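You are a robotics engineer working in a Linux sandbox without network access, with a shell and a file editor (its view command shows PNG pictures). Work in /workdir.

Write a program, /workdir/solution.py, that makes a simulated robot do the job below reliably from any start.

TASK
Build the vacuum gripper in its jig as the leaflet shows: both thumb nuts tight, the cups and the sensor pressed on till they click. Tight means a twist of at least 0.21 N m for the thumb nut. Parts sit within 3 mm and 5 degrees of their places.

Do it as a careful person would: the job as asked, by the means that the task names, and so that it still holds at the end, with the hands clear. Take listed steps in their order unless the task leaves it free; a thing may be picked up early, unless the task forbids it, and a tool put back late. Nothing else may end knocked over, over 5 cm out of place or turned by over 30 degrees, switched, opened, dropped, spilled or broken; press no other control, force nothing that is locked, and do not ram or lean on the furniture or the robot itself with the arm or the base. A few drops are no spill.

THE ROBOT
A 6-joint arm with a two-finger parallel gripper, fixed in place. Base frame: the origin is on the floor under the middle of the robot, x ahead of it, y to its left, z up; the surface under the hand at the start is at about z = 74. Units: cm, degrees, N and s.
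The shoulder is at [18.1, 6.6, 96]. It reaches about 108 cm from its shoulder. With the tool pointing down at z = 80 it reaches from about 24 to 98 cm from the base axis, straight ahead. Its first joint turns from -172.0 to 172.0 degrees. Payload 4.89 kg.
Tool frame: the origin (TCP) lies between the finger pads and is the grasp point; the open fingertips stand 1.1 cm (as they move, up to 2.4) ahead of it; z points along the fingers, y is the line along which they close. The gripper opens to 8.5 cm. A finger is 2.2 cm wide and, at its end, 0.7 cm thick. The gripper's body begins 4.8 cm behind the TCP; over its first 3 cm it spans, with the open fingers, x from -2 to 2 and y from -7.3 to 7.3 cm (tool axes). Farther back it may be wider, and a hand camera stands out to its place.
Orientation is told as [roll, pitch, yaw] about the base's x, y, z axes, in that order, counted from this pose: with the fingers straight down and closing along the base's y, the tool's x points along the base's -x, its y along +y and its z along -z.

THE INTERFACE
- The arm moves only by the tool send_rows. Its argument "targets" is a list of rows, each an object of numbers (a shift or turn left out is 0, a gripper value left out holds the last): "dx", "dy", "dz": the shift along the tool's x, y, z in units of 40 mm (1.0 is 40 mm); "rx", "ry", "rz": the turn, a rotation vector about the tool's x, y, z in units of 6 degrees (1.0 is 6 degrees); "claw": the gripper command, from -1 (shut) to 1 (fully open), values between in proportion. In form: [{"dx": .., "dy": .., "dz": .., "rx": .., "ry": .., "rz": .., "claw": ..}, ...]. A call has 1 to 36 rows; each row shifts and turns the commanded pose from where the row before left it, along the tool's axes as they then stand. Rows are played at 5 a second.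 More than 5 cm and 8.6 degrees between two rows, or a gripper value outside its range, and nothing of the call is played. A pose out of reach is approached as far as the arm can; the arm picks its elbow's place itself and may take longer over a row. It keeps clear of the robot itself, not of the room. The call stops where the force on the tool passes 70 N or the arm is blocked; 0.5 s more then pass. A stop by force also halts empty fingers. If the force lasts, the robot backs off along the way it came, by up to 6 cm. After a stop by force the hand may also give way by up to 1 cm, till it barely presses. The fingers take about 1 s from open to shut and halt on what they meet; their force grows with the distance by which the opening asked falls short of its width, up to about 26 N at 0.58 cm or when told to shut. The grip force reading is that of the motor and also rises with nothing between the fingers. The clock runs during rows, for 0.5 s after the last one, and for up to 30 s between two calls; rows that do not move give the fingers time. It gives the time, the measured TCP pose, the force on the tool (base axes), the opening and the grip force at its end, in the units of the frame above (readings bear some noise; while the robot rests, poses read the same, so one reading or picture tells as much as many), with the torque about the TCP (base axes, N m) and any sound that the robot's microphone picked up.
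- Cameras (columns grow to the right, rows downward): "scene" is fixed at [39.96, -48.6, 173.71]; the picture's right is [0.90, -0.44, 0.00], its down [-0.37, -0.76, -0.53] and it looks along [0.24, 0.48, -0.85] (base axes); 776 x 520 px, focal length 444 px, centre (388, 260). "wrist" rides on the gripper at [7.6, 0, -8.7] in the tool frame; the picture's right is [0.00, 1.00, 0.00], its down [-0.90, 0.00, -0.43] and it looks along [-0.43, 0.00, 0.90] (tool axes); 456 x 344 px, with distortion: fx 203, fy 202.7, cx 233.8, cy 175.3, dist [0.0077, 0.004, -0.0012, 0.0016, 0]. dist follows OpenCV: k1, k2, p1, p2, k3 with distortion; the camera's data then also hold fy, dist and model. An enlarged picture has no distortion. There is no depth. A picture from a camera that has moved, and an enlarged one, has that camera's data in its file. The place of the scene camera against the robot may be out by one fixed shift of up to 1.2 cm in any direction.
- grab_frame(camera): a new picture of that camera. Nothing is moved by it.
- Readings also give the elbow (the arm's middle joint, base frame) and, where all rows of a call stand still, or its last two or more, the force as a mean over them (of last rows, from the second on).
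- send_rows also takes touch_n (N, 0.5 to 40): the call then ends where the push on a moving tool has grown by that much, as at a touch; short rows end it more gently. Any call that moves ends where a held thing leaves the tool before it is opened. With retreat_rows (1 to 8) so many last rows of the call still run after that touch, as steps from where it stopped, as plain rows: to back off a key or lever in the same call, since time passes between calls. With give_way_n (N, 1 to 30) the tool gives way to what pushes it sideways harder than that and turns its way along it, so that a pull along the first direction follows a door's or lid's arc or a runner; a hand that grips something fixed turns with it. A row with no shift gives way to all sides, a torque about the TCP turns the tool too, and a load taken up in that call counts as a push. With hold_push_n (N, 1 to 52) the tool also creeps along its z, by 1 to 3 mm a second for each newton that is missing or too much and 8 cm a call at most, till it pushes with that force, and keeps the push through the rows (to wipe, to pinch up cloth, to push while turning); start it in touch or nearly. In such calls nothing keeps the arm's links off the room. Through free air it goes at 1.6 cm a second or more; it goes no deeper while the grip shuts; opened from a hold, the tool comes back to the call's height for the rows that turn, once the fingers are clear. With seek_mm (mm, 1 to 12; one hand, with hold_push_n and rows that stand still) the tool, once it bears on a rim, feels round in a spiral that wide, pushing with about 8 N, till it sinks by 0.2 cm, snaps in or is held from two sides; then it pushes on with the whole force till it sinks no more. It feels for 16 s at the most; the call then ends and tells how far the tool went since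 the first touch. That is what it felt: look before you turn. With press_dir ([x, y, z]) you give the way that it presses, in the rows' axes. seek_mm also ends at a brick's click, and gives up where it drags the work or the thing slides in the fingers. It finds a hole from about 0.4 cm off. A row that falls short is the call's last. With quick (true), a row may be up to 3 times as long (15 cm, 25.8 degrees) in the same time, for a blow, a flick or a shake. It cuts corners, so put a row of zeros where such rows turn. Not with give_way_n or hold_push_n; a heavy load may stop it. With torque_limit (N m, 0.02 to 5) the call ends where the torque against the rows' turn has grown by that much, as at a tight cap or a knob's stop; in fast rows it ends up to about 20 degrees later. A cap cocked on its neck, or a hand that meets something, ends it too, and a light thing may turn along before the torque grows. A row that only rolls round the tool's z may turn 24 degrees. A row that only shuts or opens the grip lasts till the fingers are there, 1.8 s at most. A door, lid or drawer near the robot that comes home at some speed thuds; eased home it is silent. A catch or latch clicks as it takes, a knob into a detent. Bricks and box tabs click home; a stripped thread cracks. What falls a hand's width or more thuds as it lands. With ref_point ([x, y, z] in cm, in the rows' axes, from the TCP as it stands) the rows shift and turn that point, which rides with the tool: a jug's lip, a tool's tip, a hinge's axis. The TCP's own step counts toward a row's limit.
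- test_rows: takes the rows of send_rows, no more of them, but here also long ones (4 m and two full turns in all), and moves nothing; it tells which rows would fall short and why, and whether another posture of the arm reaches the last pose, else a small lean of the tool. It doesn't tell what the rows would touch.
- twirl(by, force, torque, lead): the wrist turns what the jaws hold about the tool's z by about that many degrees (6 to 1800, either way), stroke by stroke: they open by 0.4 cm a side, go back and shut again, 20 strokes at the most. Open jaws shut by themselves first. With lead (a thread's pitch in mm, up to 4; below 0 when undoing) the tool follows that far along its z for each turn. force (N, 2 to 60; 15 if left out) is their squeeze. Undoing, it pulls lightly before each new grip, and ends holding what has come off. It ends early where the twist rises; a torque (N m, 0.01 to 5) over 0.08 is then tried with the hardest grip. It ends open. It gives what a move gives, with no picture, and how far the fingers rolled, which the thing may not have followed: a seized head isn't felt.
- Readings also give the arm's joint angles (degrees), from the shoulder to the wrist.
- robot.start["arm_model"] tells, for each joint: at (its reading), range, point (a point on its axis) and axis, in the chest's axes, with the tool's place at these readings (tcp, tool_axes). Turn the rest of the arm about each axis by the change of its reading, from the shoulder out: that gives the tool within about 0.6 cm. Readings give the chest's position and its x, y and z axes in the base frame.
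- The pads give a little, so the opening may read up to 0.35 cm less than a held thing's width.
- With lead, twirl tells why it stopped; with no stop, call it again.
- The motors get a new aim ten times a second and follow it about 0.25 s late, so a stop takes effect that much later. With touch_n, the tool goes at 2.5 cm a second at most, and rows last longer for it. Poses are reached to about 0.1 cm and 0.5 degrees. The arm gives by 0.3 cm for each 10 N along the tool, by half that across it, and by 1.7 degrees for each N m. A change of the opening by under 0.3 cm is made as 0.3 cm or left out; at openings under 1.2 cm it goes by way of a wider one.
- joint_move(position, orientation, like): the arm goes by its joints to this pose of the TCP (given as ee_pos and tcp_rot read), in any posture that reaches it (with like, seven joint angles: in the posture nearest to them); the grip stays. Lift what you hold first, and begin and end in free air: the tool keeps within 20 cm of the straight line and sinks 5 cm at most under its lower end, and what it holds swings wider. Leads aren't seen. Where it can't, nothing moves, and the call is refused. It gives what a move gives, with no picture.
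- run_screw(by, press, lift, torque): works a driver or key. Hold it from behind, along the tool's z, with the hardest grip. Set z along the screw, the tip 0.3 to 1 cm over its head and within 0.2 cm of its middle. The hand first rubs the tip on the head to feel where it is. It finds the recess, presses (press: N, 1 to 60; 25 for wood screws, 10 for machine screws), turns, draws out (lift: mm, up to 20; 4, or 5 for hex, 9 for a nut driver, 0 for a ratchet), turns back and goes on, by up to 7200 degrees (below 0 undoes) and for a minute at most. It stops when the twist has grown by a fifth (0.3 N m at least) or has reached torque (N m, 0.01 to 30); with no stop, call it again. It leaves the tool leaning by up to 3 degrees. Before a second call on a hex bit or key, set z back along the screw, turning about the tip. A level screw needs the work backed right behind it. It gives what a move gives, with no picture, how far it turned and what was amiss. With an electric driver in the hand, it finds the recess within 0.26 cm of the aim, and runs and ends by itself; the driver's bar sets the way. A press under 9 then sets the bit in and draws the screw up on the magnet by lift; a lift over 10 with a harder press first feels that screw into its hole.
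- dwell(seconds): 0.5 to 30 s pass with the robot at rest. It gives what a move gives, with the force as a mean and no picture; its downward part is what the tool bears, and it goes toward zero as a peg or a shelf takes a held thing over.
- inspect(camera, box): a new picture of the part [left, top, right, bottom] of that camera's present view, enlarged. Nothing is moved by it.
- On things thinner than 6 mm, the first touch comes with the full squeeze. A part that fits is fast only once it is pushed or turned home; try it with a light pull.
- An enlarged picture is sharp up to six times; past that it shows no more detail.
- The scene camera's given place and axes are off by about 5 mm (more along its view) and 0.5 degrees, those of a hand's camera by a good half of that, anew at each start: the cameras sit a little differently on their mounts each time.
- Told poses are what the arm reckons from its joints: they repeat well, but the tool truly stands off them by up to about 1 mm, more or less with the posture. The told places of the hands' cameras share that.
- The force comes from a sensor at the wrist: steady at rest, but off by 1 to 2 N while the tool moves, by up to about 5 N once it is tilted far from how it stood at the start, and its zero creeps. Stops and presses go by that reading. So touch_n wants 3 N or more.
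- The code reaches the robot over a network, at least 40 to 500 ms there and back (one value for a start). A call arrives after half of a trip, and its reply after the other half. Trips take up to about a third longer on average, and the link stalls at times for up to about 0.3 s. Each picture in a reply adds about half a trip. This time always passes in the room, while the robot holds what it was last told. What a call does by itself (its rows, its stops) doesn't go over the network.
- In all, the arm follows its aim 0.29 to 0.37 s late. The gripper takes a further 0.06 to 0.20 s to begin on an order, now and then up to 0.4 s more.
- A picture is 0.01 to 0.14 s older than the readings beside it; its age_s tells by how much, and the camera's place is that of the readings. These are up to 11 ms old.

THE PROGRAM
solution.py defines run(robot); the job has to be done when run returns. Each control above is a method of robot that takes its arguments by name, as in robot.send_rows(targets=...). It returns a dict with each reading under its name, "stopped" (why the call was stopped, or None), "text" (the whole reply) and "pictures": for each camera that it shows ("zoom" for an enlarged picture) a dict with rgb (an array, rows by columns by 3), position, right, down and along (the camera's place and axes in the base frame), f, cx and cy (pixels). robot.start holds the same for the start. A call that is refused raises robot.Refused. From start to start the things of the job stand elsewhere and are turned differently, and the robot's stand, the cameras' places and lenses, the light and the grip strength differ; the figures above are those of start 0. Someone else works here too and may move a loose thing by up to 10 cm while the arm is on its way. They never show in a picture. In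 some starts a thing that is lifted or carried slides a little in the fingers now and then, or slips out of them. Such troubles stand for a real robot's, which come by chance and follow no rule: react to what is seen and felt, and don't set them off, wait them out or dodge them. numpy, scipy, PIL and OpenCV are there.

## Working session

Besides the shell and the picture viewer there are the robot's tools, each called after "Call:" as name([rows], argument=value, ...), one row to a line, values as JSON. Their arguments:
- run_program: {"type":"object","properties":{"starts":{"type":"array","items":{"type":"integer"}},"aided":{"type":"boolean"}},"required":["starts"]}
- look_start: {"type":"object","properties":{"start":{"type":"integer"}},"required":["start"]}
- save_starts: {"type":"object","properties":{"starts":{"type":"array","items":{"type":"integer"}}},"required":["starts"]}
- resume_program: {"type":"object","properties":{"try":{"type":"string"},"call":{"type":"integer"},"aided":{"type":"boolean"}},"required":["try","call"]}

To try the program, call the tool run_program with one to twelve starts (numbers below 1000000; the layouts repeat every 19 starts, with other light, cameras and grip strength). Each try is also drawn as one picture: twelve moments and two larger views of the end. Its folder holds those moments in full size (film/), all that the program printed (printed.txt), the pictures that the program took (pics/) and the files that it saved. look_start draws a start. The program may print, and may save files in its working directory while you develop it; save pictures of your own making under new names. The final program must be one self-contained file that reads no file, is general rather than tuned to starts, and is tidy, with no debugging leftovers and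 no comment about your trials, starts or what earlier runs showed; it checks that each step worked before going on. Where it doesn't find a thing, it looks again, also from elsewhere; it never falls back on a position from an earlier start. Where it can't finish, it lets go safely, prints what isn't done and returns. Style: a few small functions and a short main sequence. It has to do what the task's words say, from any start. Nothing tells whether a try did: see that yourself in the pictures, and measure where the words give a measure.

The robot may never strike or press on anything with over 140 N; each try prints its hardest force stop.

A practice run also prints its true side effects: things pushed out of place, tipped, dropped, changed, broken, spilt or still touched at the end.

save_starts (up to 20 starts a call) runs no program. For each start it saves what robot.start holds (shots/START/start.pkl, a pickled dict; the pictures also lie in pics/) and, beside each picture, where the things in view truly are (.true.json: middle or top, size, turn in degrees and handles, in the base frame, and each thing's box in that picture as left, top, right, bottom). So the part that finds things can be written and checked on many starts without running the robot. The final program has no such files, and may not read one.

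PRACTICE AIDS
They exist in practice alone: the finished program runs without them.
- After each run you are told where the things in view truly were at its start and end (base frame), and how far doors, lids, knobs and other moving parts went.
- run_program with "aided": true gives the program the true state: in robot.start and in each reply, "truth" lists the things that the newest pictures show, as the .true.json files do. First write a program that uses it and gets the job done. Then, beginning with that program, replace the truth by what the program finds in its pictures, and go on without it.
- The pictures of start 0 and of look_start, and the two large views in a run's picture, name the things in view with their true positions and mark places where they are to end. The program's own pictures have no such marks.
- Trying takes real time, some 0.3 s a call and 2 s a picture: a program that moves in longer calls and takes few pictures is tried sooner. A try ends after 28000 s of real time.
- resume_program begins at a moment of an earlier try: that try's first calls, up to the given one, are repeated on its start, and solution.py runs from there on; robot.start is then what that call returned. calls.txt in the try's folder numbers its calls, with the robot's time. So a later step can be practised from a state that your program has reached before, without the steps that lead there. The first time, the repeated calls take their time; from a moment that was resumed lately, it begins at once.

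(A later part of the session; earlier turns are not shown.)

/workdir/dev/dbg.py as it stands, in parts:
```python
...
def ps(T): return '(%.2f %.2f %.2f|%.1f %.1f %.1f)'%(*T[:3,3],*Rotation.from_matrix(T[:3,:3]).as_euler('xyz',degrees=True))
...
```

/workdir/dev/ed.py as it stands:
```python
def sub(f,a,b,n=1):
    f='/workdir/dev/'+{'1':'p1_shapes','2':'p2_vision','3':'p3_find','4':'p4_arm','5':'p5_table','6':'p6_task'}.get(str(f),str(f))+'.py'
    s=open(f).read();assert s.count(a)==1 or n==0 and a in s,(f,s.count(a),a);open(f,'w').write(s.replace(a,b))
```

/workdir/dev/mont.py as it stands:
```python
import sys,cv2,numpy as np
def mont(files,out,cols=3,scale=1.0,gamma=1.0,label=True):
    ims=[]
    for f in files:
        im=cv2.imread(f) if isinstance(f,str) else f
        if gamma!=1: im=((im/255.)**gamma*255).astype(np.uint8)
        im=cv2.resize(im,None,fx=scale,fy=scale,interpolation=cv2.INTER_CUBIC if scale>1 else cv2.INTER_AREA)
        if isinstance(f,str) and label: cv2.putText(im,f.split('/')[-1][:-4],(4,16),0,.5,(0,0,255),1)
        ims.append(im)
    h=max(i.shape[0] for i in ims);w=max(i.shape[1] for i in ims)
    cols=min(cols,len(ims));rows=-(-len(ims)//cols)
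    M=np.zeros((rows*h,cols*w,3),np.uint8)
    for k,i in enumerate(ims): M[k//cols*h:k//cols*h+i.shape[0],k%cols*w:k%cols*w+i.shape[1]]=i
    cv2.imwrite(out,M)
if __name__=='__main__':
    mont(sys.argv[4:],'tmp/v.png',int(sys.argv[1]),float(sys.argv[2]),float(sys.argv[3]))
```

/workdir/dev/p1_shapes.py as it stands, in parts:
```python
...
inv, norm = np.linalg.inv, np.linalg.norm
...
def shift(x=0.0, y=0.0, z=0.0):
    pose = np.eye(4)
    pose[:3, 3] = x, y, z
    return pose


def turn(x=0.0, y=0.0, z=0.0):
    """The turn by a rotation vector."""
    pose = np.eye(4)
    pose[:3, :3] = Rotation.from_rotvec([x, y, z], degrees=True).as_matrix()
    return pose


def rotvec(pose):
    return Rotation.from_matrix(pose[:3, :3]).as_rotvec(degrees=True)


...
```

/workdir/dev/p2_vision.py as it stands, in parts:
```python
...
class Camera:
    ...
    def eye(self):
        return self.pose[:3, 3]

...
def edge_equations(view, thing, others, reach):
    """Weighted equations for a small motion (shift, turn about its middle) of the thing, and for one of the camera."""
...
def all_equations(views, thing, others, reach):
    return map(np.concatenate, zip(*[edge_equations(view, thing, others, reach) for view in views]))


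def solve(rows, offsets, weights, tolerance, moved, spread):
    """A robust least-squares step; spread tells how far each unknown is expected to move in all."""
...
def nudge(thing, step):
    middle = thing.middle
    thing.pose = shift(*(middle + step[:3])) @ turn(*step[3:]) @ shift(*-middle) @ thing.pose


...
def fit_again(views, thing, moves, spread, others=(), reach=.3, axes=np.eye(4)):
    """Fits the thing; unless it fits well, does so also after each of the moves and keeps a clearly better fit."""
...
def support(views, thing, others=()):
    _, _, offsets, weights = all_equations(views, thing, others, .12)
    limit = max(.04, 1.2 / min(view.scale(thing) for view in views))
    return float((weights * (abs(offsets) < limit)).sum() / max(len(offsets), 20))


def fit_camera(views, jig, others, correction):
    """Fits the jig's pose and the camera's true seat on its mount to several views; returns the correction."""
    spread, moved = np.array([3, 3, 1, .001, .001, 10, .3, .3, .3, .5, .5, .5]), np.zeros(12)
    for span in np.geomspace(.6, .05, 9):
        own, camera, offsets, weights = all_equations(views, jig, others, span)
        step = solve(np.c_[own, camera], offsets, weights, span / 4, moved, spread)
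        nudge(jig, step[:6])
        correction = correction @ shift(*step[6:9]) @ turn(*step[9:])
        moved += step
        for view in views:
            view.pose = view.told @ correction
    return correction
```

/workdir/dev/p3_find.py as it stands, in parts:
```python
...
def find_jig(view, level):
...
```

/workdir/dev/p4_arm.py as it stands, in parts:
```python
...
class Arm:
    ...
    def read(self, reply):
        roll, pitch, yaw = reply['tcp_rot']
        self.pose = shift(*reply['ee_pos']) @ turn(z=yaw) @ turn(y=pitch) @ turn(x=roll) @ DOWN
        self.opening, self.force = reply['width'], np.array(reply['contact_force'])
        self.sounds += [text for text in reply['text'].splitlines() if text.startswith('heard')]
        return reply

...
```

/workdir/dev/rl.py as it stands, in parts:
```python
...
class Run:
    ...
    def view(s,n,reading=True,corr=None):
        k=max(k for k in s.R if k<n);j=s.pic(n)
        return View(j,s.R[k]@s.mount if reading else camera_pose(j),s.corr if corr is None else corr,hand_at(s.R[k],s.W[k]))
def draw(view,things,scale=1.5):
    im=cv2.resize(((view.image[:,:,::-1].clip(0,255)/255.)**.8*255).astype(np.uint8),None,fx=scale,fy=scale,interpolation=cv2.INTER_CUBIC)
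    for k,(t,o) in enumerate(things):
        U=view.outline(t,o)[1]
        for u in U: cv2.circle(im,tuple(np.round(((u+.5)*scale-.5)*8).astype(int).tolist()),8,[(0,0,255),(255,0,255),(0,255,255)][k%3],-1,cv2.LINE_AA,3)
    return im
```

Call:
run_program(starts=[38,45,55,39])

```text
start 38: the program ran to its end; ended at 1193 s after 470 calls; force stops 0; side effects: none; picture: runs/014_start38/film.png
truly, at the start (base frame, cm): arm flange middle [83.0, 53.1, 78.5], turned -57.0 degrees; flat gasket middle [67.8, 38.2, 75.2], turned -91.0 degrees; vacuum manifold middle [50.3, 39.9, 75.3], turned 9.0 degrees; gripper beam middle [82.1, 23.9, 74.6], turned -76.0 degrees; keeper strip middle [86.1, -20.0, 75.0], turned -96.0 degrees; ejector cartridge middle [55.8, -23.6, 75.6], turned -86.0 degrees; filter cartridge middle [78.6, -30.4, 75.6], turned 50.0 degrees; ejector cartridge middle [71.3, -43.1, 75.6], turned -24.0 degrees; cup stem middle [58.5, -17.6, 76.2], turned 134.0 degrees; cup stem middle [49.9, -3.8, 76.2], turned 125.0 degrees; cup stem middle [58.9, -2.5, 76.2], turned 120.0 degrees; cup stem middle [64.5, -16.4, 76.2], turned 166.0 degrees; thumb nut middle [61.1, 29.5, 74.7], turned 34.0 degrees; thumb nut middle [94.8, 30.2, 74.7], turned -153.0 degrees; suction cup middle [57.4, 6.9, 75.2], turned -80.0 degrees; suction cup middle [54.6, -9.7, 75.2], turned 81.0 degrees
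truly, at the end (base frame, cm): arm flange middle [72.0, 2.0, 79.5], turned -90.0 degrees; flat gasket middle [72.0, 1.9, 77.6], turned -91.0 degrees; vacuum manifold middle [72.0, 2.0, 79.0], turned 90.0 degrees; gripper beam middle [72.1, 2.0, 80.9], turned -90.0 degrees; keeper strip middle [72.0, 1.9, 81.8], turned -91.0 degrees; cup stem middle [72.0, -10.1, 82.8], turned -137.0 degrees; cup stem middle [72.1, 10.1, 82.8], turned -145.0 degrees; cup stem middle [72.0, -6.3, 82.8], turned -152.0 degrees; cup stem middle [72.1, 14.0, 82.8], turned 91.0 degrees; thumb nut middle [72.0, -1.4, 82.8], turned 93.0 degrees; thumb nut middle [72.0, 5.4, 82.8], turned -102.0 degrees; suction cup middle [72.1, 14.0, 85.4], turned 10.0 degrees; suction cup middle [72.0, -10.1, 85.4], turned 171.0 degrees; suction cup middle [72.1, 10.1, 85.4], turned -72.0 degrees; suction cup middle [72.0, -6.3, 85.4], turned -168.0 degrees; part sensor middle [72.0, 1.9, 83.2], turned -163.0 degrees
The gripper is built.

start 45: the program ran to its end; ended at 518 s after 202 calls; force stops 0; side effects: none; picture: runs/014_start45/film.png
truly, at the start (base frame, cm): arm flange middle [66.9, 18.9, 78.5], turned -103.0 degrees; flat gasket middle [68.0, 33.5, 75.2], turned -90.0 degrees; vacuum manifold middle [56.3, 6.1, 75.3], turned 168.0 degrees; gripper beam middle [88.1, 30.4, 74.6], turned 1.0 degrees; keeper strip middle [85.7, -25.2, 75.0], turned -94.0 degrees; ejector cartridge middle [69.7, -19.8, 74.8], turned 155.0 degrees; filter cartridge middle [64.9, -39.4, 75.6], turned 104.0 degrees; ejector cartridge middle [62.7, -31.6, 75.6], turned 85.0 degrees; cup stem middle [85.3, 11.3, 76.2], turned 40.0 degrees; cup stem middle [80.7, -11.8, 76.2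], turned 0.0 degrees; cup stem middle [60.3, -4.2, 76.2], turned -14.0 degrees; cup stem middle [87.5, 5.3, 76.2], turned -136.0 degrees; thumb nut middle [85.0, 38.0, 74.7], turned -26.0 degrees; thumb nut middle [61.3, 40.9, 74.7], turned -136.0 degrees; suction cup middle [56.0, -17.9, 75.2], turned 168.0 degrees; suction cup middle [58.4, -8.0, 75.2], turned 180.0 degrees
truly, at the end (base frame, cm): arm flange middle [72.0, -3.0, 79.5], turned -90.0 degrees; flat gasket middle [72.1, -2.9, 77.5], turned -90.0 degrees; vacuum manifold middle [56.3, 6.1, 75.3], turned 168.0 degrees; gripper beam middle [88.1, 30.4, 74.6], turned 1.0 degrees; keeper strip middle [85.7, -25.2, 75.0], turned -94.0 degrees; ejector cartridge middle [69.7, -19.8, 74.8], turned 155.0 degrees; filter cartridge middle [64.9, -39.4, 75.6], turned 104.0 degrees; ejector cartridge middle [62.7, -31.6, 75.6], turned 85.0 degrees; cup stem middle [85.3, 11.3, 76.2], turned 40.0 degrees; cup stem middle [80.7, -11.8, 76.2], turned 0.0 degrees; cup stem middle [60.3, -4.2, 76.2], turned -14.0 degrees; cup stem middle [87.5, 5.3, 76.2], turned -136.0 degrees; thumb nut middle [85.0, 38.0, 74.7], turned -26.0 degrees; thumb nut middle [61.3, 40.9, 74.7], turned -136.0 degrees; suction cup middle [56.0, -17.9, 75.2], turned 168.0 degrees; suction cup middle [58.4, -8.0, 75.2], turned 180.0 degrees
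Trying again: the gasket is not where it was.
Trying again: the gasket is not home.
Trying again: the fingers missed the gasket.
Trying again: there is no room to take the gasket.
Trying again: there is no room to take the gasket.
Trying again: there is no room to take the gasket.
Trying again: there is no room to take the gasket.
Trying again: there is no room to take the gasket.
Trying again: there is no room to take the gasket.
Trying again: there is no room to take the gasket.
Stopped: the gasket could not be built in. Not built in: gasket, manifold, ejector, filter, ejector, beam, stem, stem, stem, stem, keeper, nut, nut, cup, cup, cup, cup, sensor

start 55: the program ran to its end; ended at 1050 s after 474 calls; force stops 0; side effects: none; picture: runs/014_start55/film.png
truly, at the start (base frame, cm): arm flange middle [53.8, 26.4, 78.5], turned -25.0 degrees; flat gasket middle [73.0, 43.5, 75.2], turned -90.0 degrees; vacuum manifold middle [76.6, 30.8, 75.3], turned -99.0 degrees; gripper beam middle [87.3, 33.5, 74.6], turned -86.0 degrees; keeper strip middle [88.2, -15.1, 75.3], turned -89.0 degrees; ejector cartridge middle [92.8, -14.2, 75.6], turned 84.0 degrees; filter cartridge middle [76.7, -39.6, 75.6], turned -158.0 degrees; ejector cartridge middle [83.5, -22.3, 75.6], turned -141.0 degrees; cup stem middle [54.9, -29.3, 76.2], turned 135.0 degrees; cup stem middle [68.7, -10.9, 76.2], turned -81.0 degrees; cup stem middle [64.8, 1.5, 76.2], turned -116.0 degrees; cup stem middle [64.5, -3.3, 76.2], turned -117.0 degrees; thumb nut middle [65.2, 11.5, 74.7], turned -50.0 degrees; thumb nut middle [102.0, 29.2, 74.7], turned -110.0 degrees; suction cup middle [52.8, -20.5, 75.2], turned 112.0 degrees; suction cup middle [69.2, 6.3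, 75.2], turned -99.0 degrees
truly, at the end (base frame, cm): arm flange middle [77.0, 7.0, 79.5], turned -90.0 degrees; flat gasket middle [77.0, 6.9, 77.6], turned -90.0 degrees; vacuum manifold middle [77.0, 6.9, 79.0], turned -90.0 degrees; gripper beam middle [77.0, 6.9, 80.9], turned -90.0 degrees; keeper strip middle [77.0, 6.9, 81.8], turned -90.0 degrees; cup stem middle [77.1, -1.3, 82.8], turned -135.0 degrees; cup stem middle [77.1, -5.0, 82.8], turned 9.0 degrees; cup stem middle [77.0, 15.1, 82.8], turned -161.0 degrees; cup stem middle [77.0, 18.9, 82.8], turned -27.0 degrees; thumb nut middle [77.0, 3.6, 82.8], turned 11.0 degrees; thumb nut middle [77.0, 10.4, 82.8], turned -62.0 degrees; suction cup middle [77.1, -1.3, 85.4], turned -158.0 degrees; suction cup middle [77.1, -5.0, 85.4], turned -10.0 degrees; suction cup middle [77.0, 15.1, 85.4], turned -78.0 degrees; suction cup middle [77.0, 18.9, 85.4], turned 102.0 degrees; part sensor middle [77.0, 6.9, 83.2], turned -106.0 degrees
Trying again: the manifold is not where it was.
Trying again: the cup slipped.
Trying again: the cup slipped.
The gripper is built.

start 39: the program ran to its end; ended at 1056 s after 523 calls; force stops 0; side effects: none; picture: runs/014_start39/film.png
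truly, at the start (base frame, cm): arm flange middle [49.3, -2.0, 78.5], turned 131.0 degrees; flat gasket middle [67.9, 37.9, 75.2], turned -89.0 degrees; vacuum manifold middle [64.3, 24.1, 75.3], turned -4.0 degrees; gripper beam middle [82.2, 21.3, 74.6], turned -93.0 degrees; keeper strip middle [83.0, -18.5, 75.3], turned -90.0 degrees; ejector cartridge middle [41.6, -10.1, 75.6], turned -5.0 degrees; filter cartridge middle [78.5, -17.1, 75.6], turned 96.0 degrees; ejector cartridge middle [68.3, -27.5, 75.9], turned -40.0 degrees; cup stem middle [54.0, -12.5, 76.2], turned 124.0 degrees; cup stem middle [75.9, -46.3, 76.2], turned -77.0 degrees; cup stem middle [60.7, 9.9, 76.2], turned -168.0 degrees; cup stem middle [56.1, -16.6, 76.2], turned -116.0 degrees; thumb nut middle [74.3, 28.5, 74.7], turned 155.0 degrees; thumb nut middle [73.4, 47.2, 74.7], turned -3.0 degrees; suction cup middle [51.0, -25.6, 75.2], turned 112.0 degrees; suction cup middle [63.3, -27.4, 75.2], turned -103.0 degrees
truly, at the end (base frame, cm): arm flange middle [72.0, 2.0, 79.5], turned 90.0 degrees; flat gasket middle [72.0, 1.9, 77.6], turned -91.0 degrees; vacuum manifold middle [72.0, 2.0, 79.0], turned 89.0 degrees; gripper beam middle [72.0, 1.9, 80.9], turned -91.0 degrees; keeper strip middle [72.0, 1.9, 81.8], turned -91.0 degrees; cup stem middle [72.2, 10.1, 82.8], turned -147.0 degrees; cup stem middle [71.9, -10.1, 82.8], turned 11.0 degrees; cup stem middle [72.2, 14.0, 82.8], turned 129.0 degrees; cup stem middle [71.9, -6.3, 82.8], turned 168.0 degrees; thumb nut middle [72.0, -1.4, 82.8], turned -147.0 degrees; thumb nut middle [72.0, 5.4, 82.8], turned 54.0 degrees; suction cup middle [71.9, -6.3, 85.4], turned -159.0 degrees; suction cup middle [72.2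, 10.1, 85.4], turned -14.0 degrees; suction cup middle [71.9, -10.1, 85.4], turned 16.0 degrees; suction cup middle [72.2, 14.0, 85.4], turned 30.0 degrees; part sensor middle [72.0, 1.9, 83.2], turned 14.0 degrees
Trying again: the flange is not where it was.
Trying again: the stem is not where it was.
Trying again: the stem is not where it was.
The gripper is built.
```

```bash
cd /workdir; grep -n -E 'do gasket' runs/014_start45/log.txt; sed -n '/> do gasket/,/fingers missed/p' runs/014_start45/log.txt | grep -v '^ *\. ' | cut -c1-200
```

```text
(no output)
```

View /workdir/runs/014_start38/film.png

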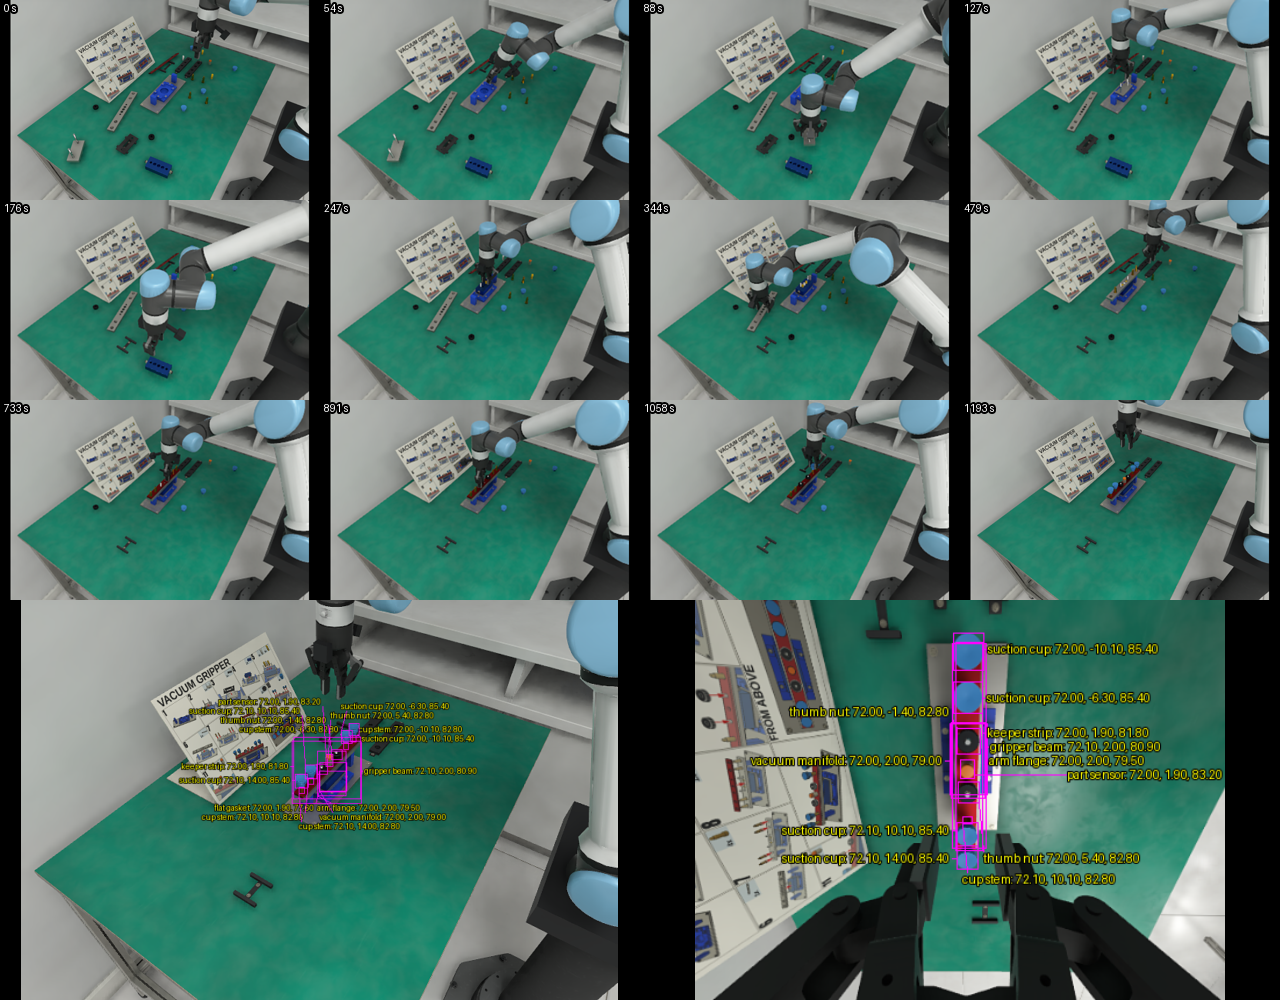

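```bash
cd /workdir && sed -n '/> do *gasket/,/fingers missed/p' runs/014_start45/log.txt | grep -v '^ *\. ' | cut -c1-200
```

```text
> do  gasket@0 t134 r107
 < plan_grasp G(67.79 33.38 76.72|0.0 -0.0 -90.0) o6.1 True s1.05
 > examine  gasket(67.79 33.38 75.06|-0.0 -0.0 90.0) m1.84 -89.96 t134 r107
  update d023 + gasket(67.69 33.62 75.06|-0.0 -0.0 89.8) m1.99 - 
 < examine gasket(67.69 33.62 75.06|-0.0 -0.0 89.8) m1.99 
 < plan_grasp G(67.69 33.62 76.72|0.0 -0.0 89.8) o6.1 True s1.10
 > take  gasket(67.69 33.62 75.06|-0.0 -0.0 89.8) m1.99  t140 r112
  < plan_grasp G(67.69 33.62 76.72|0.0 -0.0 89.8) o6.1 True s1.10
  fit measure gasket 0.55 d [ 0.   -0.1  -0.26] [ 0.3 -0.3 -0.1] (67.69 33.52 74.79|-0.3 -0.3 89.7) d024
  fit measure gasket 0.56 d [-0.  0. -0.] [ 0. -0. -0.] (67.69 33.52 74.79|-0.3 -0.3 89.7) d025
  fit measure gasket 0.55 d [ 0.   -0.    0.01] [-0.  0.  0.] (67.69 33.52 74.80|-0.3 -0.3 89.7) d026
 !! take Setback('the gasket is not where it was')
 > recover  t147 r116
  update d027 + gasket(67.81 33.39 75.06|0.0 -0.0 89.8) m1.92 - 
 > finish_in_place  gasket@0 t156 r122
  > seen_at_seat  gasket@0 t156 r122
   fit sight_stack stack 0.30 d [-0.03  0.22 -0.  ] [-0.  -0.   0.2] (72.09 -2.76 74.06|-0.0 0.0 90.1) d028
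   fit seen_at_seat gasket 0.36 d [0.06 0.02 4.26] [ 0.1 -0.  -0.2] (72.15 -2.74 81.72|-0.0 -0.1 89.9) d029
   < shows_paint 0.00
   fit sight_stack stack 0.59 d [ 0.04 -0.24 -0.  ] [ 0.   0.  -0.2] (72.13 -3.00 74.06|-0.0 0.0 89.9) d030
   fit seen_at_seat gasket 0.37 d [-0.01 -0.01 -0.3 ] [-0.  0. -0.] (72.12 -3.01 77.16|0.0 0.0 89.9) d031
   < shows_paint 0.00
   < shows_paint 0.00
 < finish_in_place False
 < plan_grasp G(67.81 33.39 76.72|0.0 -0.0 -90.2) o6.1 True s1.05
 > examine  gasket(67.81 33.39 75.06|0.0 -0.0 89.8) m1.92 -90.25 t169 r133
  update d032 + gasket(67.68 33.62 75.06|-0.0 -0.0 89.8) m1.98 - 
 < examine gasket(67.68 33.62 75.06|-0.0 -0.0 89.8) m1.98 
 < plan_grasp G(67.68 33.62 76.72|0.0 -0.0 -90.2) o6.1 True s1.10
 > take  gasket(67.68 33.62 75.06|-0.0 -0.0 89.8) m1.98  t178 r138
  < plan_grasp G(67.68 33.62 76.72|0.0 -0.0 -90.2) o6.1 True s1.10
  fit measure gasket 0.94 d [ 0.01 -0.02 -0.2 ] [-0.6 -0.1  0.1] (67.69 33.60 74.85|-0.1 0.6 89.9) d033
  < plan_grasp G(67.69 33.59 76.52|0.0 -0.0 -90.1) o6.1 True s1.10
  fit sight_load gasket 0.41 d [ 0.07 -0.01 -0.01] [ 0.  -0.2 -0. ] (67.69 33.66 74.86|-0.3 0.8 89.7) d034
 < take True
 > line_up  gasket@0 t190 r148
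  fit sight_load gasket 0.36 d [ 0.   -0.   -0.01] [ 0.   0.1 -0. ] (72.19 -2.99 86.06|0.0 -0.2 89.8) d035
  fit sight_stack stack 0.25 d [ 0.04 -0.02  0.  ] [-0. -0. -0.] (72.17 -3.02 74.06|-0.0 0.0 89.9) d036
 > lower  gasket@0 t201 r161
  < height 6.97
  < height 6.36
  < height 6.34
  < height 0.52
 > seen_at_seat  gasket@0 True t220 r187
  fit sight_stack stack 0.31 d [-0.08  0.32 -0.  ] [ 0.   0.  -0.2] (72.09 -2.70 74.06|-0.0 0.0 89.6) d037
  fit seen_at_seat gasket 0.30 d [-0.  -0.  -0.1] [-0.1  0.1  0.1] (72.08 -2.70 77.36|0.1 0.1 89.7) d038
  < shows_paint 0.72
  fit sight_stack stack 0.88 d [ 0.04 -0.31 -0.  ] [-0.   0.   0.8] (72.13 -3.01 74.06|-0.0 0.0 90.4) d039
  fit seen_at_seat gasket 0.48 d [-0.01  0.02 -0.08] [0.1 0.1 0.1] (72.11 -2.98 77.38|0.1 -0.1 90.5) d040
  < shows_paint 0.63
  < shows_paint 1.00
 > recover  t230 r200
  update d041 + gasket(71.87 -3.04 77.50|0.0 0.0 90.8) m1.78 - 
 > finish_in_place  gasket@0 t239 r209
  > seen_at_seat  gasket@0 t239 r209
   fit sight_stack stack 0.84 d [-0.    0.02 -0.  ] [0. 0. 0.] (72.13 -2.99 74.06|-0.0 0.0 90.5) d042
   fit seen_at_seat gasket 0.86 d [-0.01  0.02 -0.06] [0.2 0.  0.1] (72.12 -2.97 77.40|0.0 -0.2 90.5) d043
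   < shows_paint 1.00
   fit sight_stack stack 0.27 d [-0.12  0.27 -0.  ] [ 0.   0.  -0.1] (72.01 -2.72 74.06|-0.0 0.0 90.4) d044
   fit seen_at_seat gasket 0.44 d [ 0.1  -0.01 -0.13] [-0.2 -0.   0.2] (72.11 -2.73 77.33|-0.0 0.2 90.6) d045
   < shows_paint 0.99
   < shows_paint 0.63
 < finish_in_place False
 < plan_grasp G(71.87 -3.04 79.74|0.0 -0.0 -89.2) o6.1 True s-0.10
 > examine  gasket(71.87 -3.04 77.50|0.0 0.0 90.8) m1.78 -89.18 t253 r221
  update d046 + gasket(71.69 -2.61 77.46|0.0 0.0 90.4) m1.72 - 
 < examine gasket(71.69 -2.61 77.46|0.0 0.0 90.4) m1.72 
 < plan_grasp G(71.69 -2.61 79.74|0.0 -0.0 -89.6) o6.1 True s-0.18
 > take  gasket(71.69 -2.61 77.46|0.0 0.0 90.4) m1.72  t257 r225
  < plan_grasp G(71.69 -2.61 79.74|0.0 -0.0 -89.6) o6.1 True s-0.18
  fit measure gasket 0.90 d [ 0.02 -0.12 -0.19] [-0.4  0.   0.1] (71.71 -2.73 77.27|0.0 0.4 90.5) d047
  < plan_grasp G(71.41 -2.72 79.38|8.0 -0.4 -89.6) o6.1 False s-1.15
 !! take Setback('the fingers missed the gasket')
```

```bash
cd /workdir && grep -h '^corr' runs/01[1-4]_*/log.txt | cut -c1-110; sed -n '/> do *flange/,/> do *gasket/p' runs/014_start45/log.txt | grep -v '^ *\. ' | cut -c1-160; cd runs/014_start45; python3 ../../dev/mont.py 3 .7 1 d034* d035* d037* d039* d024* d033*
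```

```text
corr (-0.11 0.03 -0.08|-0.2 -0.3 0.7) jig (71.99 1.96 73.96|-0.0 0.0 89.4) leaflet (87.42 10.99 74.00|-0.0 -61
corr (-0.18 0.11 -0.46|0.1 -0.4 0.3) jig (77.11 1.92 73.97|0.0 0.0 89.6) leaflet (96.63 -0.17 74.00|-0.0 -61.0
corr (-0.02 -0.03 0.01|-0.1 0.2 -0.1) jig (66.99 -17.97 73.92|-0.0 0.0 89.9) leaflet (86.12 -18.37 74.00|-0.0 
corr (0.10 -0.15 -0.24|-0.1 -0.1 0.2) jig (72.10 -7.92 74.02|0.0 -0.0 90.1) leaflet (89.53 -18.11 74.00|0.0 -6
corr (0.09 -0.03 -0.01|0.1 0.0 0.1) jig (71.94 2.03 73.94|-0.0 -0.0 90.1) leaflet (91.71 2.73 74.00|-0.0 -61.0
corr (0.21 -0.11 0.10|0.0 -0.3 0.4) jig (71.98 -2.93 73.98|-0.0 0.0 89.6) leaflet (91.32 -3.71 74.01|-0.0 -61.
corr (0.13 0.18 0.71|0.1 -0.3 0.5) jig (87.02 7.03 74.08|-0.0 -0.0 89.3) leaflet (103.16 3.73 74.00|-0.0 -61.0
corr (0.15 0.01 -0.60|-0.1 -0.1 0.4) jig (77.05 7.13 74.07|-0.0 0.0 89.8) leaflet (96.16 -2.65 74.00|-0.0 -61.
corr (0.12 -0.01 -0.01|0.1 -0.1 0.2) jig (71.95 2.02 73.95|-0.0 -0.0 89.9) leaflet (91.68 2.76 74.00|-0.0 -61.
corr (0.17 -0.05 0.07|0.1 -0.2 0.2) jig (71.98 -2.92 74.01|-0.0 0.0 89.8) leaflet (91.33 -3.67 74.01|-0.0 -61.
corr (-0.01 0.10 0.76|-0.0 0.1 0.1) jig (87.03 7.03 74.02|-0.0 -0.0 89.8) leaflet (103.11 3.76 74.00|-0.0 -61.
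corr (-0.43 -0.20 0.23|-0.0 0.3 -0.2) jig (77.01 12.00 73.93|-0.0 -0.0 90.4) leaflet (95.57 14.95 74.01|0.0 -6
corr (0.12 -0.08 0.46|0.2 -0.4 0.3) jig (71.99 2.05 74.03|-0.0 -0.0 89.8) leaflet (91.92 3.29 74.00|0.0 -61.0 
corr (-0.08 -0.25 -0.10|-0.1 -0.4 0.5) jig (72.01 2.07 73.99|-0.0 0.0 89.6) leaflet (87.76 11.14 74.00|0.0 -61
corr (-0.04 0.20 0.02|-0.2 0.2 0.2) jig (71.75 -2.98 74.06|-0.0 0.0 89.9) leaflet (90.64 -3.90 74.00|-0.0 -61.
corr (-0.32 0.22 0.68|0.0 -0.1 0.1) jig (77.00 6.96 74.03|-0.0 -0.0 89.9) leaflet (95.89 -2.87 74.01|-0.0 -61.
> do  flange@0 t62 r55
 > survey  7 34 t62 r55
  update d009 + cup(56.00 -17.98 74.06|0.0 0.0 0.0) m2.01 ejector(62.61 -31.60 74.06|-0.0 0.0 0.0) m1.93 ejector(68.92 -21.06 74.66|177.8 90.0 -128.3) m1.70 - 
  update d010 + cup(58.35 -8.14 74.06|0.0 -0.0 0.0) m2.03 filter(66.02 16.16 74.66|13.0 90.0 0.0) m1.31 - 
  update d011 + flange(66.71 18.76 74.06|-0.0 -0.0 77.3) m1.88 gasket(67.86 33.33 75.06|0.0 0.0 90.0) m1.83 - filter(66.02 16.16 74.66|13.0 90.0 0.0) m1.31
  update d012 + nut(61.10 40.80 74.06|-0.0 -0.0 -0.0) m1.87 gasket(67.79 33.38 75.06|-0.0 -0.0 90.0) m1.84 - 
  update d013 +  - 
  update d014 + nut(85.01 37.94 74.06|-0.0 0.0 -0.0) m1.96 stem(85.22 11.27 74.03|-0.0 -0.0 0.0) m1.81 - 
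  update d015 + stem(80.70 -11.74 74.03|-0.0 -0.0 -0.0) m1.86 - 
  update d016 +  - 
 < plan_grasp G(66.71 18.76 77.42|0.0 -0.0 77.3) o6.1 True s1.11
 > examine  flange(66.71 18.76 74.06|-0.0 -0.0 77.3) m1.88 77.29 t92 r79
  update d017 + flange(66.95 18.82 74.06|-0.0 -0.0 77.4) m1.85 - 
 < examine flange(66.95 18.82 74.06|-0.0 -0.0 77.4) m1.85 
 < plan_grasp G(66.95 18.82 77.42|0.0 -0.0 77.4) o6.1 True s1.11
 > take  flange(66.95 18.82 74.06|-0.0 -0.0 77.4) m1.85  t104 r85
  < plan_grasp G(66.95 18.82 77.42|0.0 -0.0 77.4) o6.1 True s1.11
  fit measure flange 0.85 d [-0.   -0.07 -0.02] [0. 0. 0.] (66.95 18.76 74.04|0.0 -0.0 77.5) d018
  < plan_grasp G(66.95 18.76 77.41|0.0 -0.0 77.5) o6.1 True s1.11
  fit sight_load flange 0.44 d [0.01 0.01 0.01] [ 0.  -0.   0.1] (66.91 18.75 74.03|0.1 -0.0 77.2) d019
 < take True
 > line_up  flange@0 t117 r93
  fit sight_load flange 0.48 d [ 0.    0.01 -0.03] [-0.1  0.1  0. ] (71.74 -2.92 78.04|0.2 -0.3 89.9) d020
 > lower  flange@0 t125 r100
  < height 1.49
  < height 0.74
  < height 0.00
  < height 0.00
 > seen_at_seat  flange@0 True t132 r105
  fit sight_stack stack 0.90 d [ 0.38 -0.01  0.  ] [ 0.  0. -0.] (72.13 -2.98 74.06|-0.0 0.0 89.9) d021
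  fit seen_at_seat flange 0.96 d [ 0.   -0.   -0.04] [ 0.4 -0.  -0. ] (72.13 -2.95 75.02|-0.0 -0.4 89.9) d022
  < shows_paint 0.98
 < seen_at_seat flange(72.13 -2.95 75.02|-0.0 -0.4 89.9) m0.00
> do  gasket@0 t134 r107
```

View /workdir/tmp/v.png

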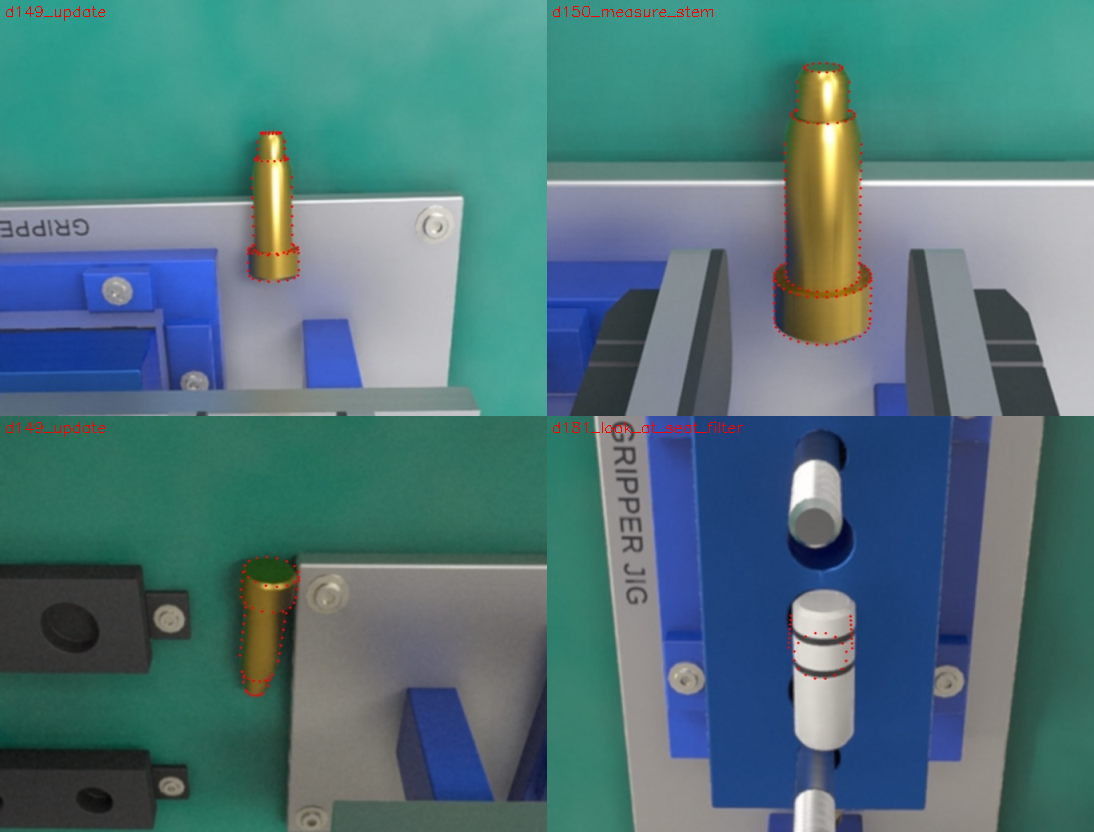

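```bash
cd /workdir && cat dev/mont.py; cat > tmp/t_cal.py <<'EOF'
import sys; sys.path.insert(0,'/workdir/dev')
from rl import *
def calviews(name):
    r=Run(name); i=[k for k,l in enumerate(r.lines) if l.startswith('> calibrate')][0]
    calls=[int(l.split()[1])+1 for l in r.lines[i+1:i+12] if l.strip().startswith('. ')][:6]
    return r,[r.view(c,corr=np.eye(4)) for c in calls]
if __name__=='__main__':
    r,views=calviews('014_start45')
    print('\n'.join(l[:150] for l in r.lines[:45] if not l.strip().startswith('. ')))
    jig=r.st['fixtures'][0]
    for v in views: v.pose=v.told@r.corr
    print([round(support([v],jig,r.st['loose']),2) for v in views])
    ims=[draw(v,[(jig,[])],1.2) for v in views]
    cv2.imwrite('tmp/v.png',np.vstack([np.hstack([i[:410,:540] for i in ims[:3]]),np.hstack([i[:410,:540] for i in ims[3:]])]))
EOF
python3 tmp/t_cal.py
```

```text
import sys,cv2,numpy as np
def mont(files,out,cols=3,scale=1.0,gamma=1.0,label=True):
    ims=[]
    for f in files:
        im=cv2.imread(f) if isinstance(f,str) else f
        if gamma!=1: im=((im/255.)**gamma*255).astype(np.uint8)
        im=cv2.resize(im,None,fx=scale,fy=scale,interpolation=cv2.INTER_CUBIC if scale>1 else cv2.INTER_AREA)
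        if isinstance(f,str) and label: cv2.putText(im,f.split('/')[-1][:-4],(4,16),0,.5,(0,0,255),1)
        ims.append(im)
    h=max(i.shape[0] for i in ims);w=max(i.shape[1] for i in ims)
    cols=min(cols,len(ims));rows=-(-len(ims)//cols)
    M=np.zeros((rows*h,cols*w,3),np.uint8)
    for k,i in enumerate(ims): M[k//cols*h:k//cols*h+i.shape[0],k%cols*w:k%cols*w+i.shape[1]]=i
    cv2.imwrite(out,M)
if __name__=='__main__':
    mont(sys.argv[4:],'tmp/v.png',int(sys.argv[1]),float(sys.argv[2]),float(sys.argv[3]))
> survey  t4 r3
 update d001 + cup(55.83 -44.48 74.00|0.0 -0.0 0.0) m1.99 cup(49.55 -24.78 74.00|0.0 0.0 0.0) m1.96 ejector(62.33 -31.68 74.00|-0.0 0.0 -0.0) m1.90 fi
 update d002 + cup(55.56 -18.02 74.00|-0.0 -0.0 -0.0) m1.99 cup(58.02 -8.26 74.00|0.0 -0.0 -0.0) m1.93 filter(64.49 -39.52 74.00|0.0 0.0 0.0) m1.85 st
 update d003 + manifold(55.87 5.94 74.00|0.0 0.0 167.5) m1.89 flange(66.43 18.66 74.00|-0.0 0.0 77.5) m1.85 gasket(67.54 33.10 75.00|0.0 0.0 89.9) m1.
 update d004 + nut(60.83 40.62 74.00|0.0 -0.0 -0.0) m1.85 flange(66.44 18.67 74.00|-0.0 0.0 77.6) m1.71 filter(74.57 28.64 74.60|-179.1 90.0 -87.8) m1
 update d005 + beam(87.69 30.19 74.00|-0.0 0.0 1.0) m1.92 nut(84.55 37.73 74.00|0.0 0.0 0.0) m1.90 - filter(74.57 28.64 74.60|-179.1 90.0 -87.8) m1.25
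 update d006 + stem(84.90 11.09 73.97|-0.0 0.0 -0.0) m1.78 stem(80.34 -12.03 73.97|-0.0 -0.0 0.0) m1.77 stem(87.13 5.13 73.97|-0.0 0.0 0.0) m1.72 - fl
 update d007 + stem(87.10 5.05 73.97|0.0 0.0 0.0) m1.87 stem(80.33 -11.96 73.97|0.0 0.0 -0.0) m1.78 keeper(85.20 -25.28 74.76|33.0 -0.0 86.3) m1.68 nu
 update d008 +  - nut(108.83 -39.96 75.38|133.0 90.0 0.0) m1.20
> calibrate  t33 r38
corr (-0.04 0.20 0.02|-0.2 0.2 0.2) jig (71.75 -2.98 74.06|-0.0 0.0 89.9) leaflet (90.64 -3.90 74.00|-0.0 -61.0 0.3)
cup(55.56 -18.02 74.06|-0.0 -0.0 -0.0) m1.99
cup(55.83 -44.48 74.06|0.0 -0.0 0.0) m1.99
cup(49.55 -24.78 74.06|0.0 0.0 0.0) m1.96
cup(58.02 -8.26 74.06|0.0 -0.0 -0.0) m1.93
beam(87.69 30.19 74.05|-0.0 0.0 1.0) m1.92
ejector(62.33 -31.68 74.06|-0.0 0.0 -0.0) m1.90
nut(84.55 37.73 74.06|0.0 0.0 0.0) m1.90
manifold(55.87 5.94 74.06|0.0 0.0 167.5) m1.89
stem(87.10 5.05 74.03|0.0 0.0 0.0) m1.87
filter(64.49 -39.52 74.06|0.0 0.0 0.0) m1.85
nut(60.83 40.62 74.06|0.0 -0.0 -0.0) m1.85
stem(80.33 -11.96 74.03|0.0 0.0 -0.0) m1.78
stem(84.90 11.09 74.03|-0.0 0.0 -0.0) m1.78
stem(59.93 -4.44 74.03|-0.0 -0.0 -0.0) m1.77
gasket(67.54 33.10 75.06|0.0 0.0 89.9) m1.76
sensor(45.51 -12.41 74.06|-0.0 -0.0 -0.0) m1.72
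keeper(85.20 -25.28 74.82|33.0 -0.0 86.3) m1.68
[0.62, 0.94, 0.51, 0.4, 0.46, 0.43]
```

View /workdir/tmp/v.png

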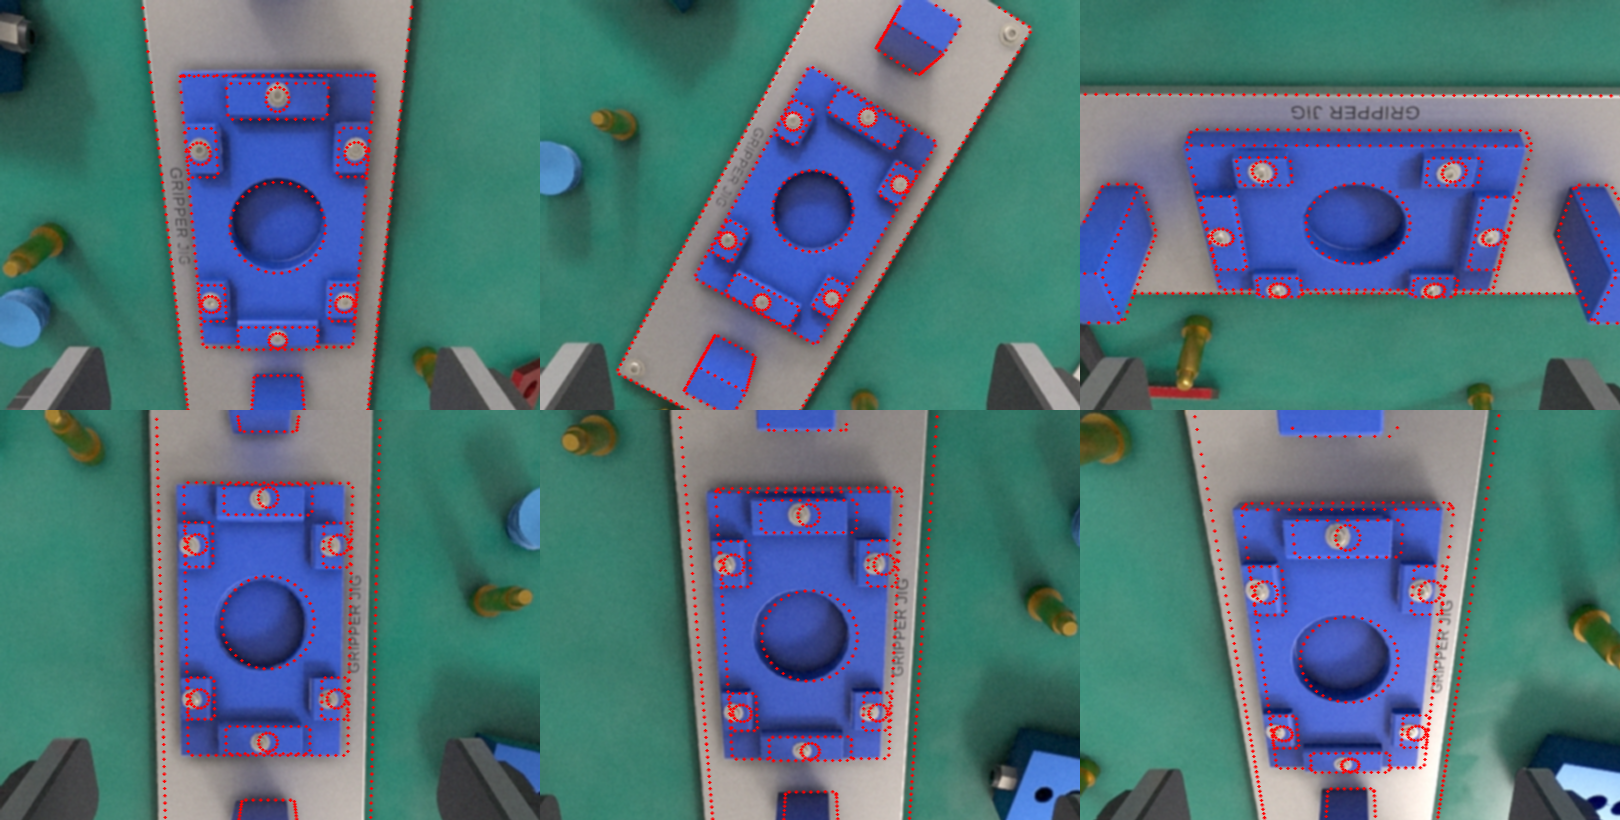

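```bash
cd /workdir && cat > tmp/e6.py <<'EOF'
import sys; sys.path.insert(0,'/workdir/dev')
from ed import sub
s=open('/workdir/dev/p2_vision.py').read()
old=s[s.index('def fit_camera'):]
sub(2,old,'''def offsets_alone(view, jig, others):
    """How far the jig's edge points are off in one view, found by fitting the whole jig to that view alone."""
    alone = copy.copy(jig)
    moves = [(x, y, 0, 0, 0, 0) for x in (-.8, 0, .8) for y in (-.8, 0, .8)]
    fit_again([view], alone, moves, [1, 1, .5, .01, .01, 2], others, .5)
    motion = np.r_[alone.middle - jig.middle, rotvec(alone.pose @ inv(jig.pose))]
    return edge_equations(view, jig, others, .1)[0] @ motion


def fit_camera(views, jig, others, correction):
    """Fits the jig's pose and the camera's true seat on its mount to several views; returns the correction."""
    spread, moved = np.array([3, 3, 1, .001, .001, 10, .3, .3, .3, .5, .5, .5]), np.zeros(12)
    for span in (1, *np.geomspace(.4, .05, 9)):
        own, camera, offsets, weights = all_equations(views, jig, others, span)
        if not moved.any():
            offsets = np.concatenate([offsets_alone(view, jig, others) for view in views])
        step = solve(np.c_[own, camera], offsets, weights, span / 4, moved, spread)
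        nudge(jig, step[:6])
        correction = correction @ shift(*step[6:9]) @ turn(*step[9:])
        moved += step
        for view in views:
            view.pose = view.told @ correction
    return correction
''')
EOF
python3 tmp/e6.py; cat > tmp/t_cal2.py <<'EOF'
import sys; sys.path.insert(0,'/workdir/tmp')
from t_cal import *
import time
rng=np.random.default_rng(int(sys.argv[1]))
for d in sorted(glob.glob('/workdir/runs/01[234]_*'))[int(sys.argv[1])::2]:
    r,views=calviews(os.path.basename(d))
    first=min(r.P); out=[]
    for trial in range(3):
        err=np.eye(4) if trial==0 else shift(*rng.normal(0,.3,3))@turn(*rng.normal(0,.5,3))
        v0=r.view(first,corr=err); jig=find_jig(v0,74.)
        if not jig: out.append('nojig'); continue
        r,views=calviews(os.path.basename(d))
        for v in views: v.told=v.told@err; v.pose=v.told
        t=time.time(); c=fit_camera(views,jig,r.st['loose'],np.eye(4))
        sup=[support([v],jig,r.st['loose']) for v in views]
        out.append('%.2f %.2f %.2f min%.2f all%.2f'%(*jig.pose[:3,3],min(sup),support(views,jig,r.st['loose'])))
    print(os.path.basename(d),ps(r.st['fixtures'][0].pose)[:19],' | '.join(out),'%.1fs'%(time.time()-t),flush=True)
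EOF
export OMP_NUM_THREADS=1 OPENBLAS_NUM_THREADS=1; python3 tmp/t_cal2.py 0 & python3 tmp/t_cal2.py 1; wait
```

```text
012_start26 (71.98 -2.93 73.98| 71.98 -2.93 73.98 min0.94 all0.97 | 71.98 -2.93 73.98 min0.94 all0.97 | 71.98 -2.93 73.98 min0.94 all0.97 5.7s
012_start19 (71.94 2.03 73.94|- 71.94 2.03 73.94 min0.89 all0.93 | 71.94 2.03 73.93 min0.89 all0.93 | 71.94 2.03 73.94 min0.90 all0.93 15.4s
012_start30 (87.02 7.03 74.08|- 87.02 7.03 74.08 min0.90 all0.96 | 87.02 7.03 74.08 min0.90 all0.96 | 87.02 7.03 74.08 min0.90 all0.96 6.0s
012_start36 (77.05 7.13 74.07|- 77.05 7.13 74.07 min0.86 all0.93 | 77.05 7.13 74.07 min0.86 all0.93 | 77.05 7.13 74.07 min0.86 all0.93 5.8s
013_start19 (71.95 2.02 73.95|- 71.95 2.02 73.95 min0.71 all0.91 | 71.95 2.02 73.96 min0.70 all0.91 | 71.95 2.02 73.96 min0.71 all0.91 9.0s
013_start26 (71.98 -2.92 74.01| 71.97 -2.92 74.01 min0.92 all0.97 | 71.98 -2.92 74.01 min0.92 all0.97 | 71.35 -2.31 73.71 min0.25 all0.49 16.0s
013_start30 (87.03 7.03 74.02|- 87.03 7.03 74.02 min0.92 all0.96 | 87.03 7.03 74.02 min0.92 all0.97 | 87.03 7.03 74.02 min0.92 all0.97 16.4s
013_start5 (77.01 12.00 73.93| 77.01 12.00 73.93 min0.88 all0.95 | 77.01 12.00 73.93 min0.88 all0.95 | 77.01 12.00 73.93 min0.88 all0.95 6.7s
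014_start38 (71.99 2.05 74.03|- 71.99 2.05 74.03 min0.89 all0.97 | 72.55 2.54 73.89 min0.21 all0.45 | 71.99 2.05 74.03 min0.89 all0.97 15.4s
014_start39 (72.01 2.07 73.99|- 72.01 2.07 73.99 min0.89 all0.94 | 72.41 2.37 73.36 min0.23 all0.53 | 72.01 2.07 73.99 min0.89 all0.94 6.1s
014_start55 (77.00 6.96 74.03|- 77.00 6.96 74.03 min0.89 all0.97 | 77.00 6.96 74.03 min0.90 all0.97 | 77.00 6.96 74.03 min0.89 all0.97 13.5s
014_start45 (71.75 -2.98 74.06| 71.93 -2.90 73.93 min0.82 all0.96 | 71.93 -2.90 73.93 min0.82 all0.96 | 71.93 -2.91 73.93 min0.82 all0.96 17.9s
```

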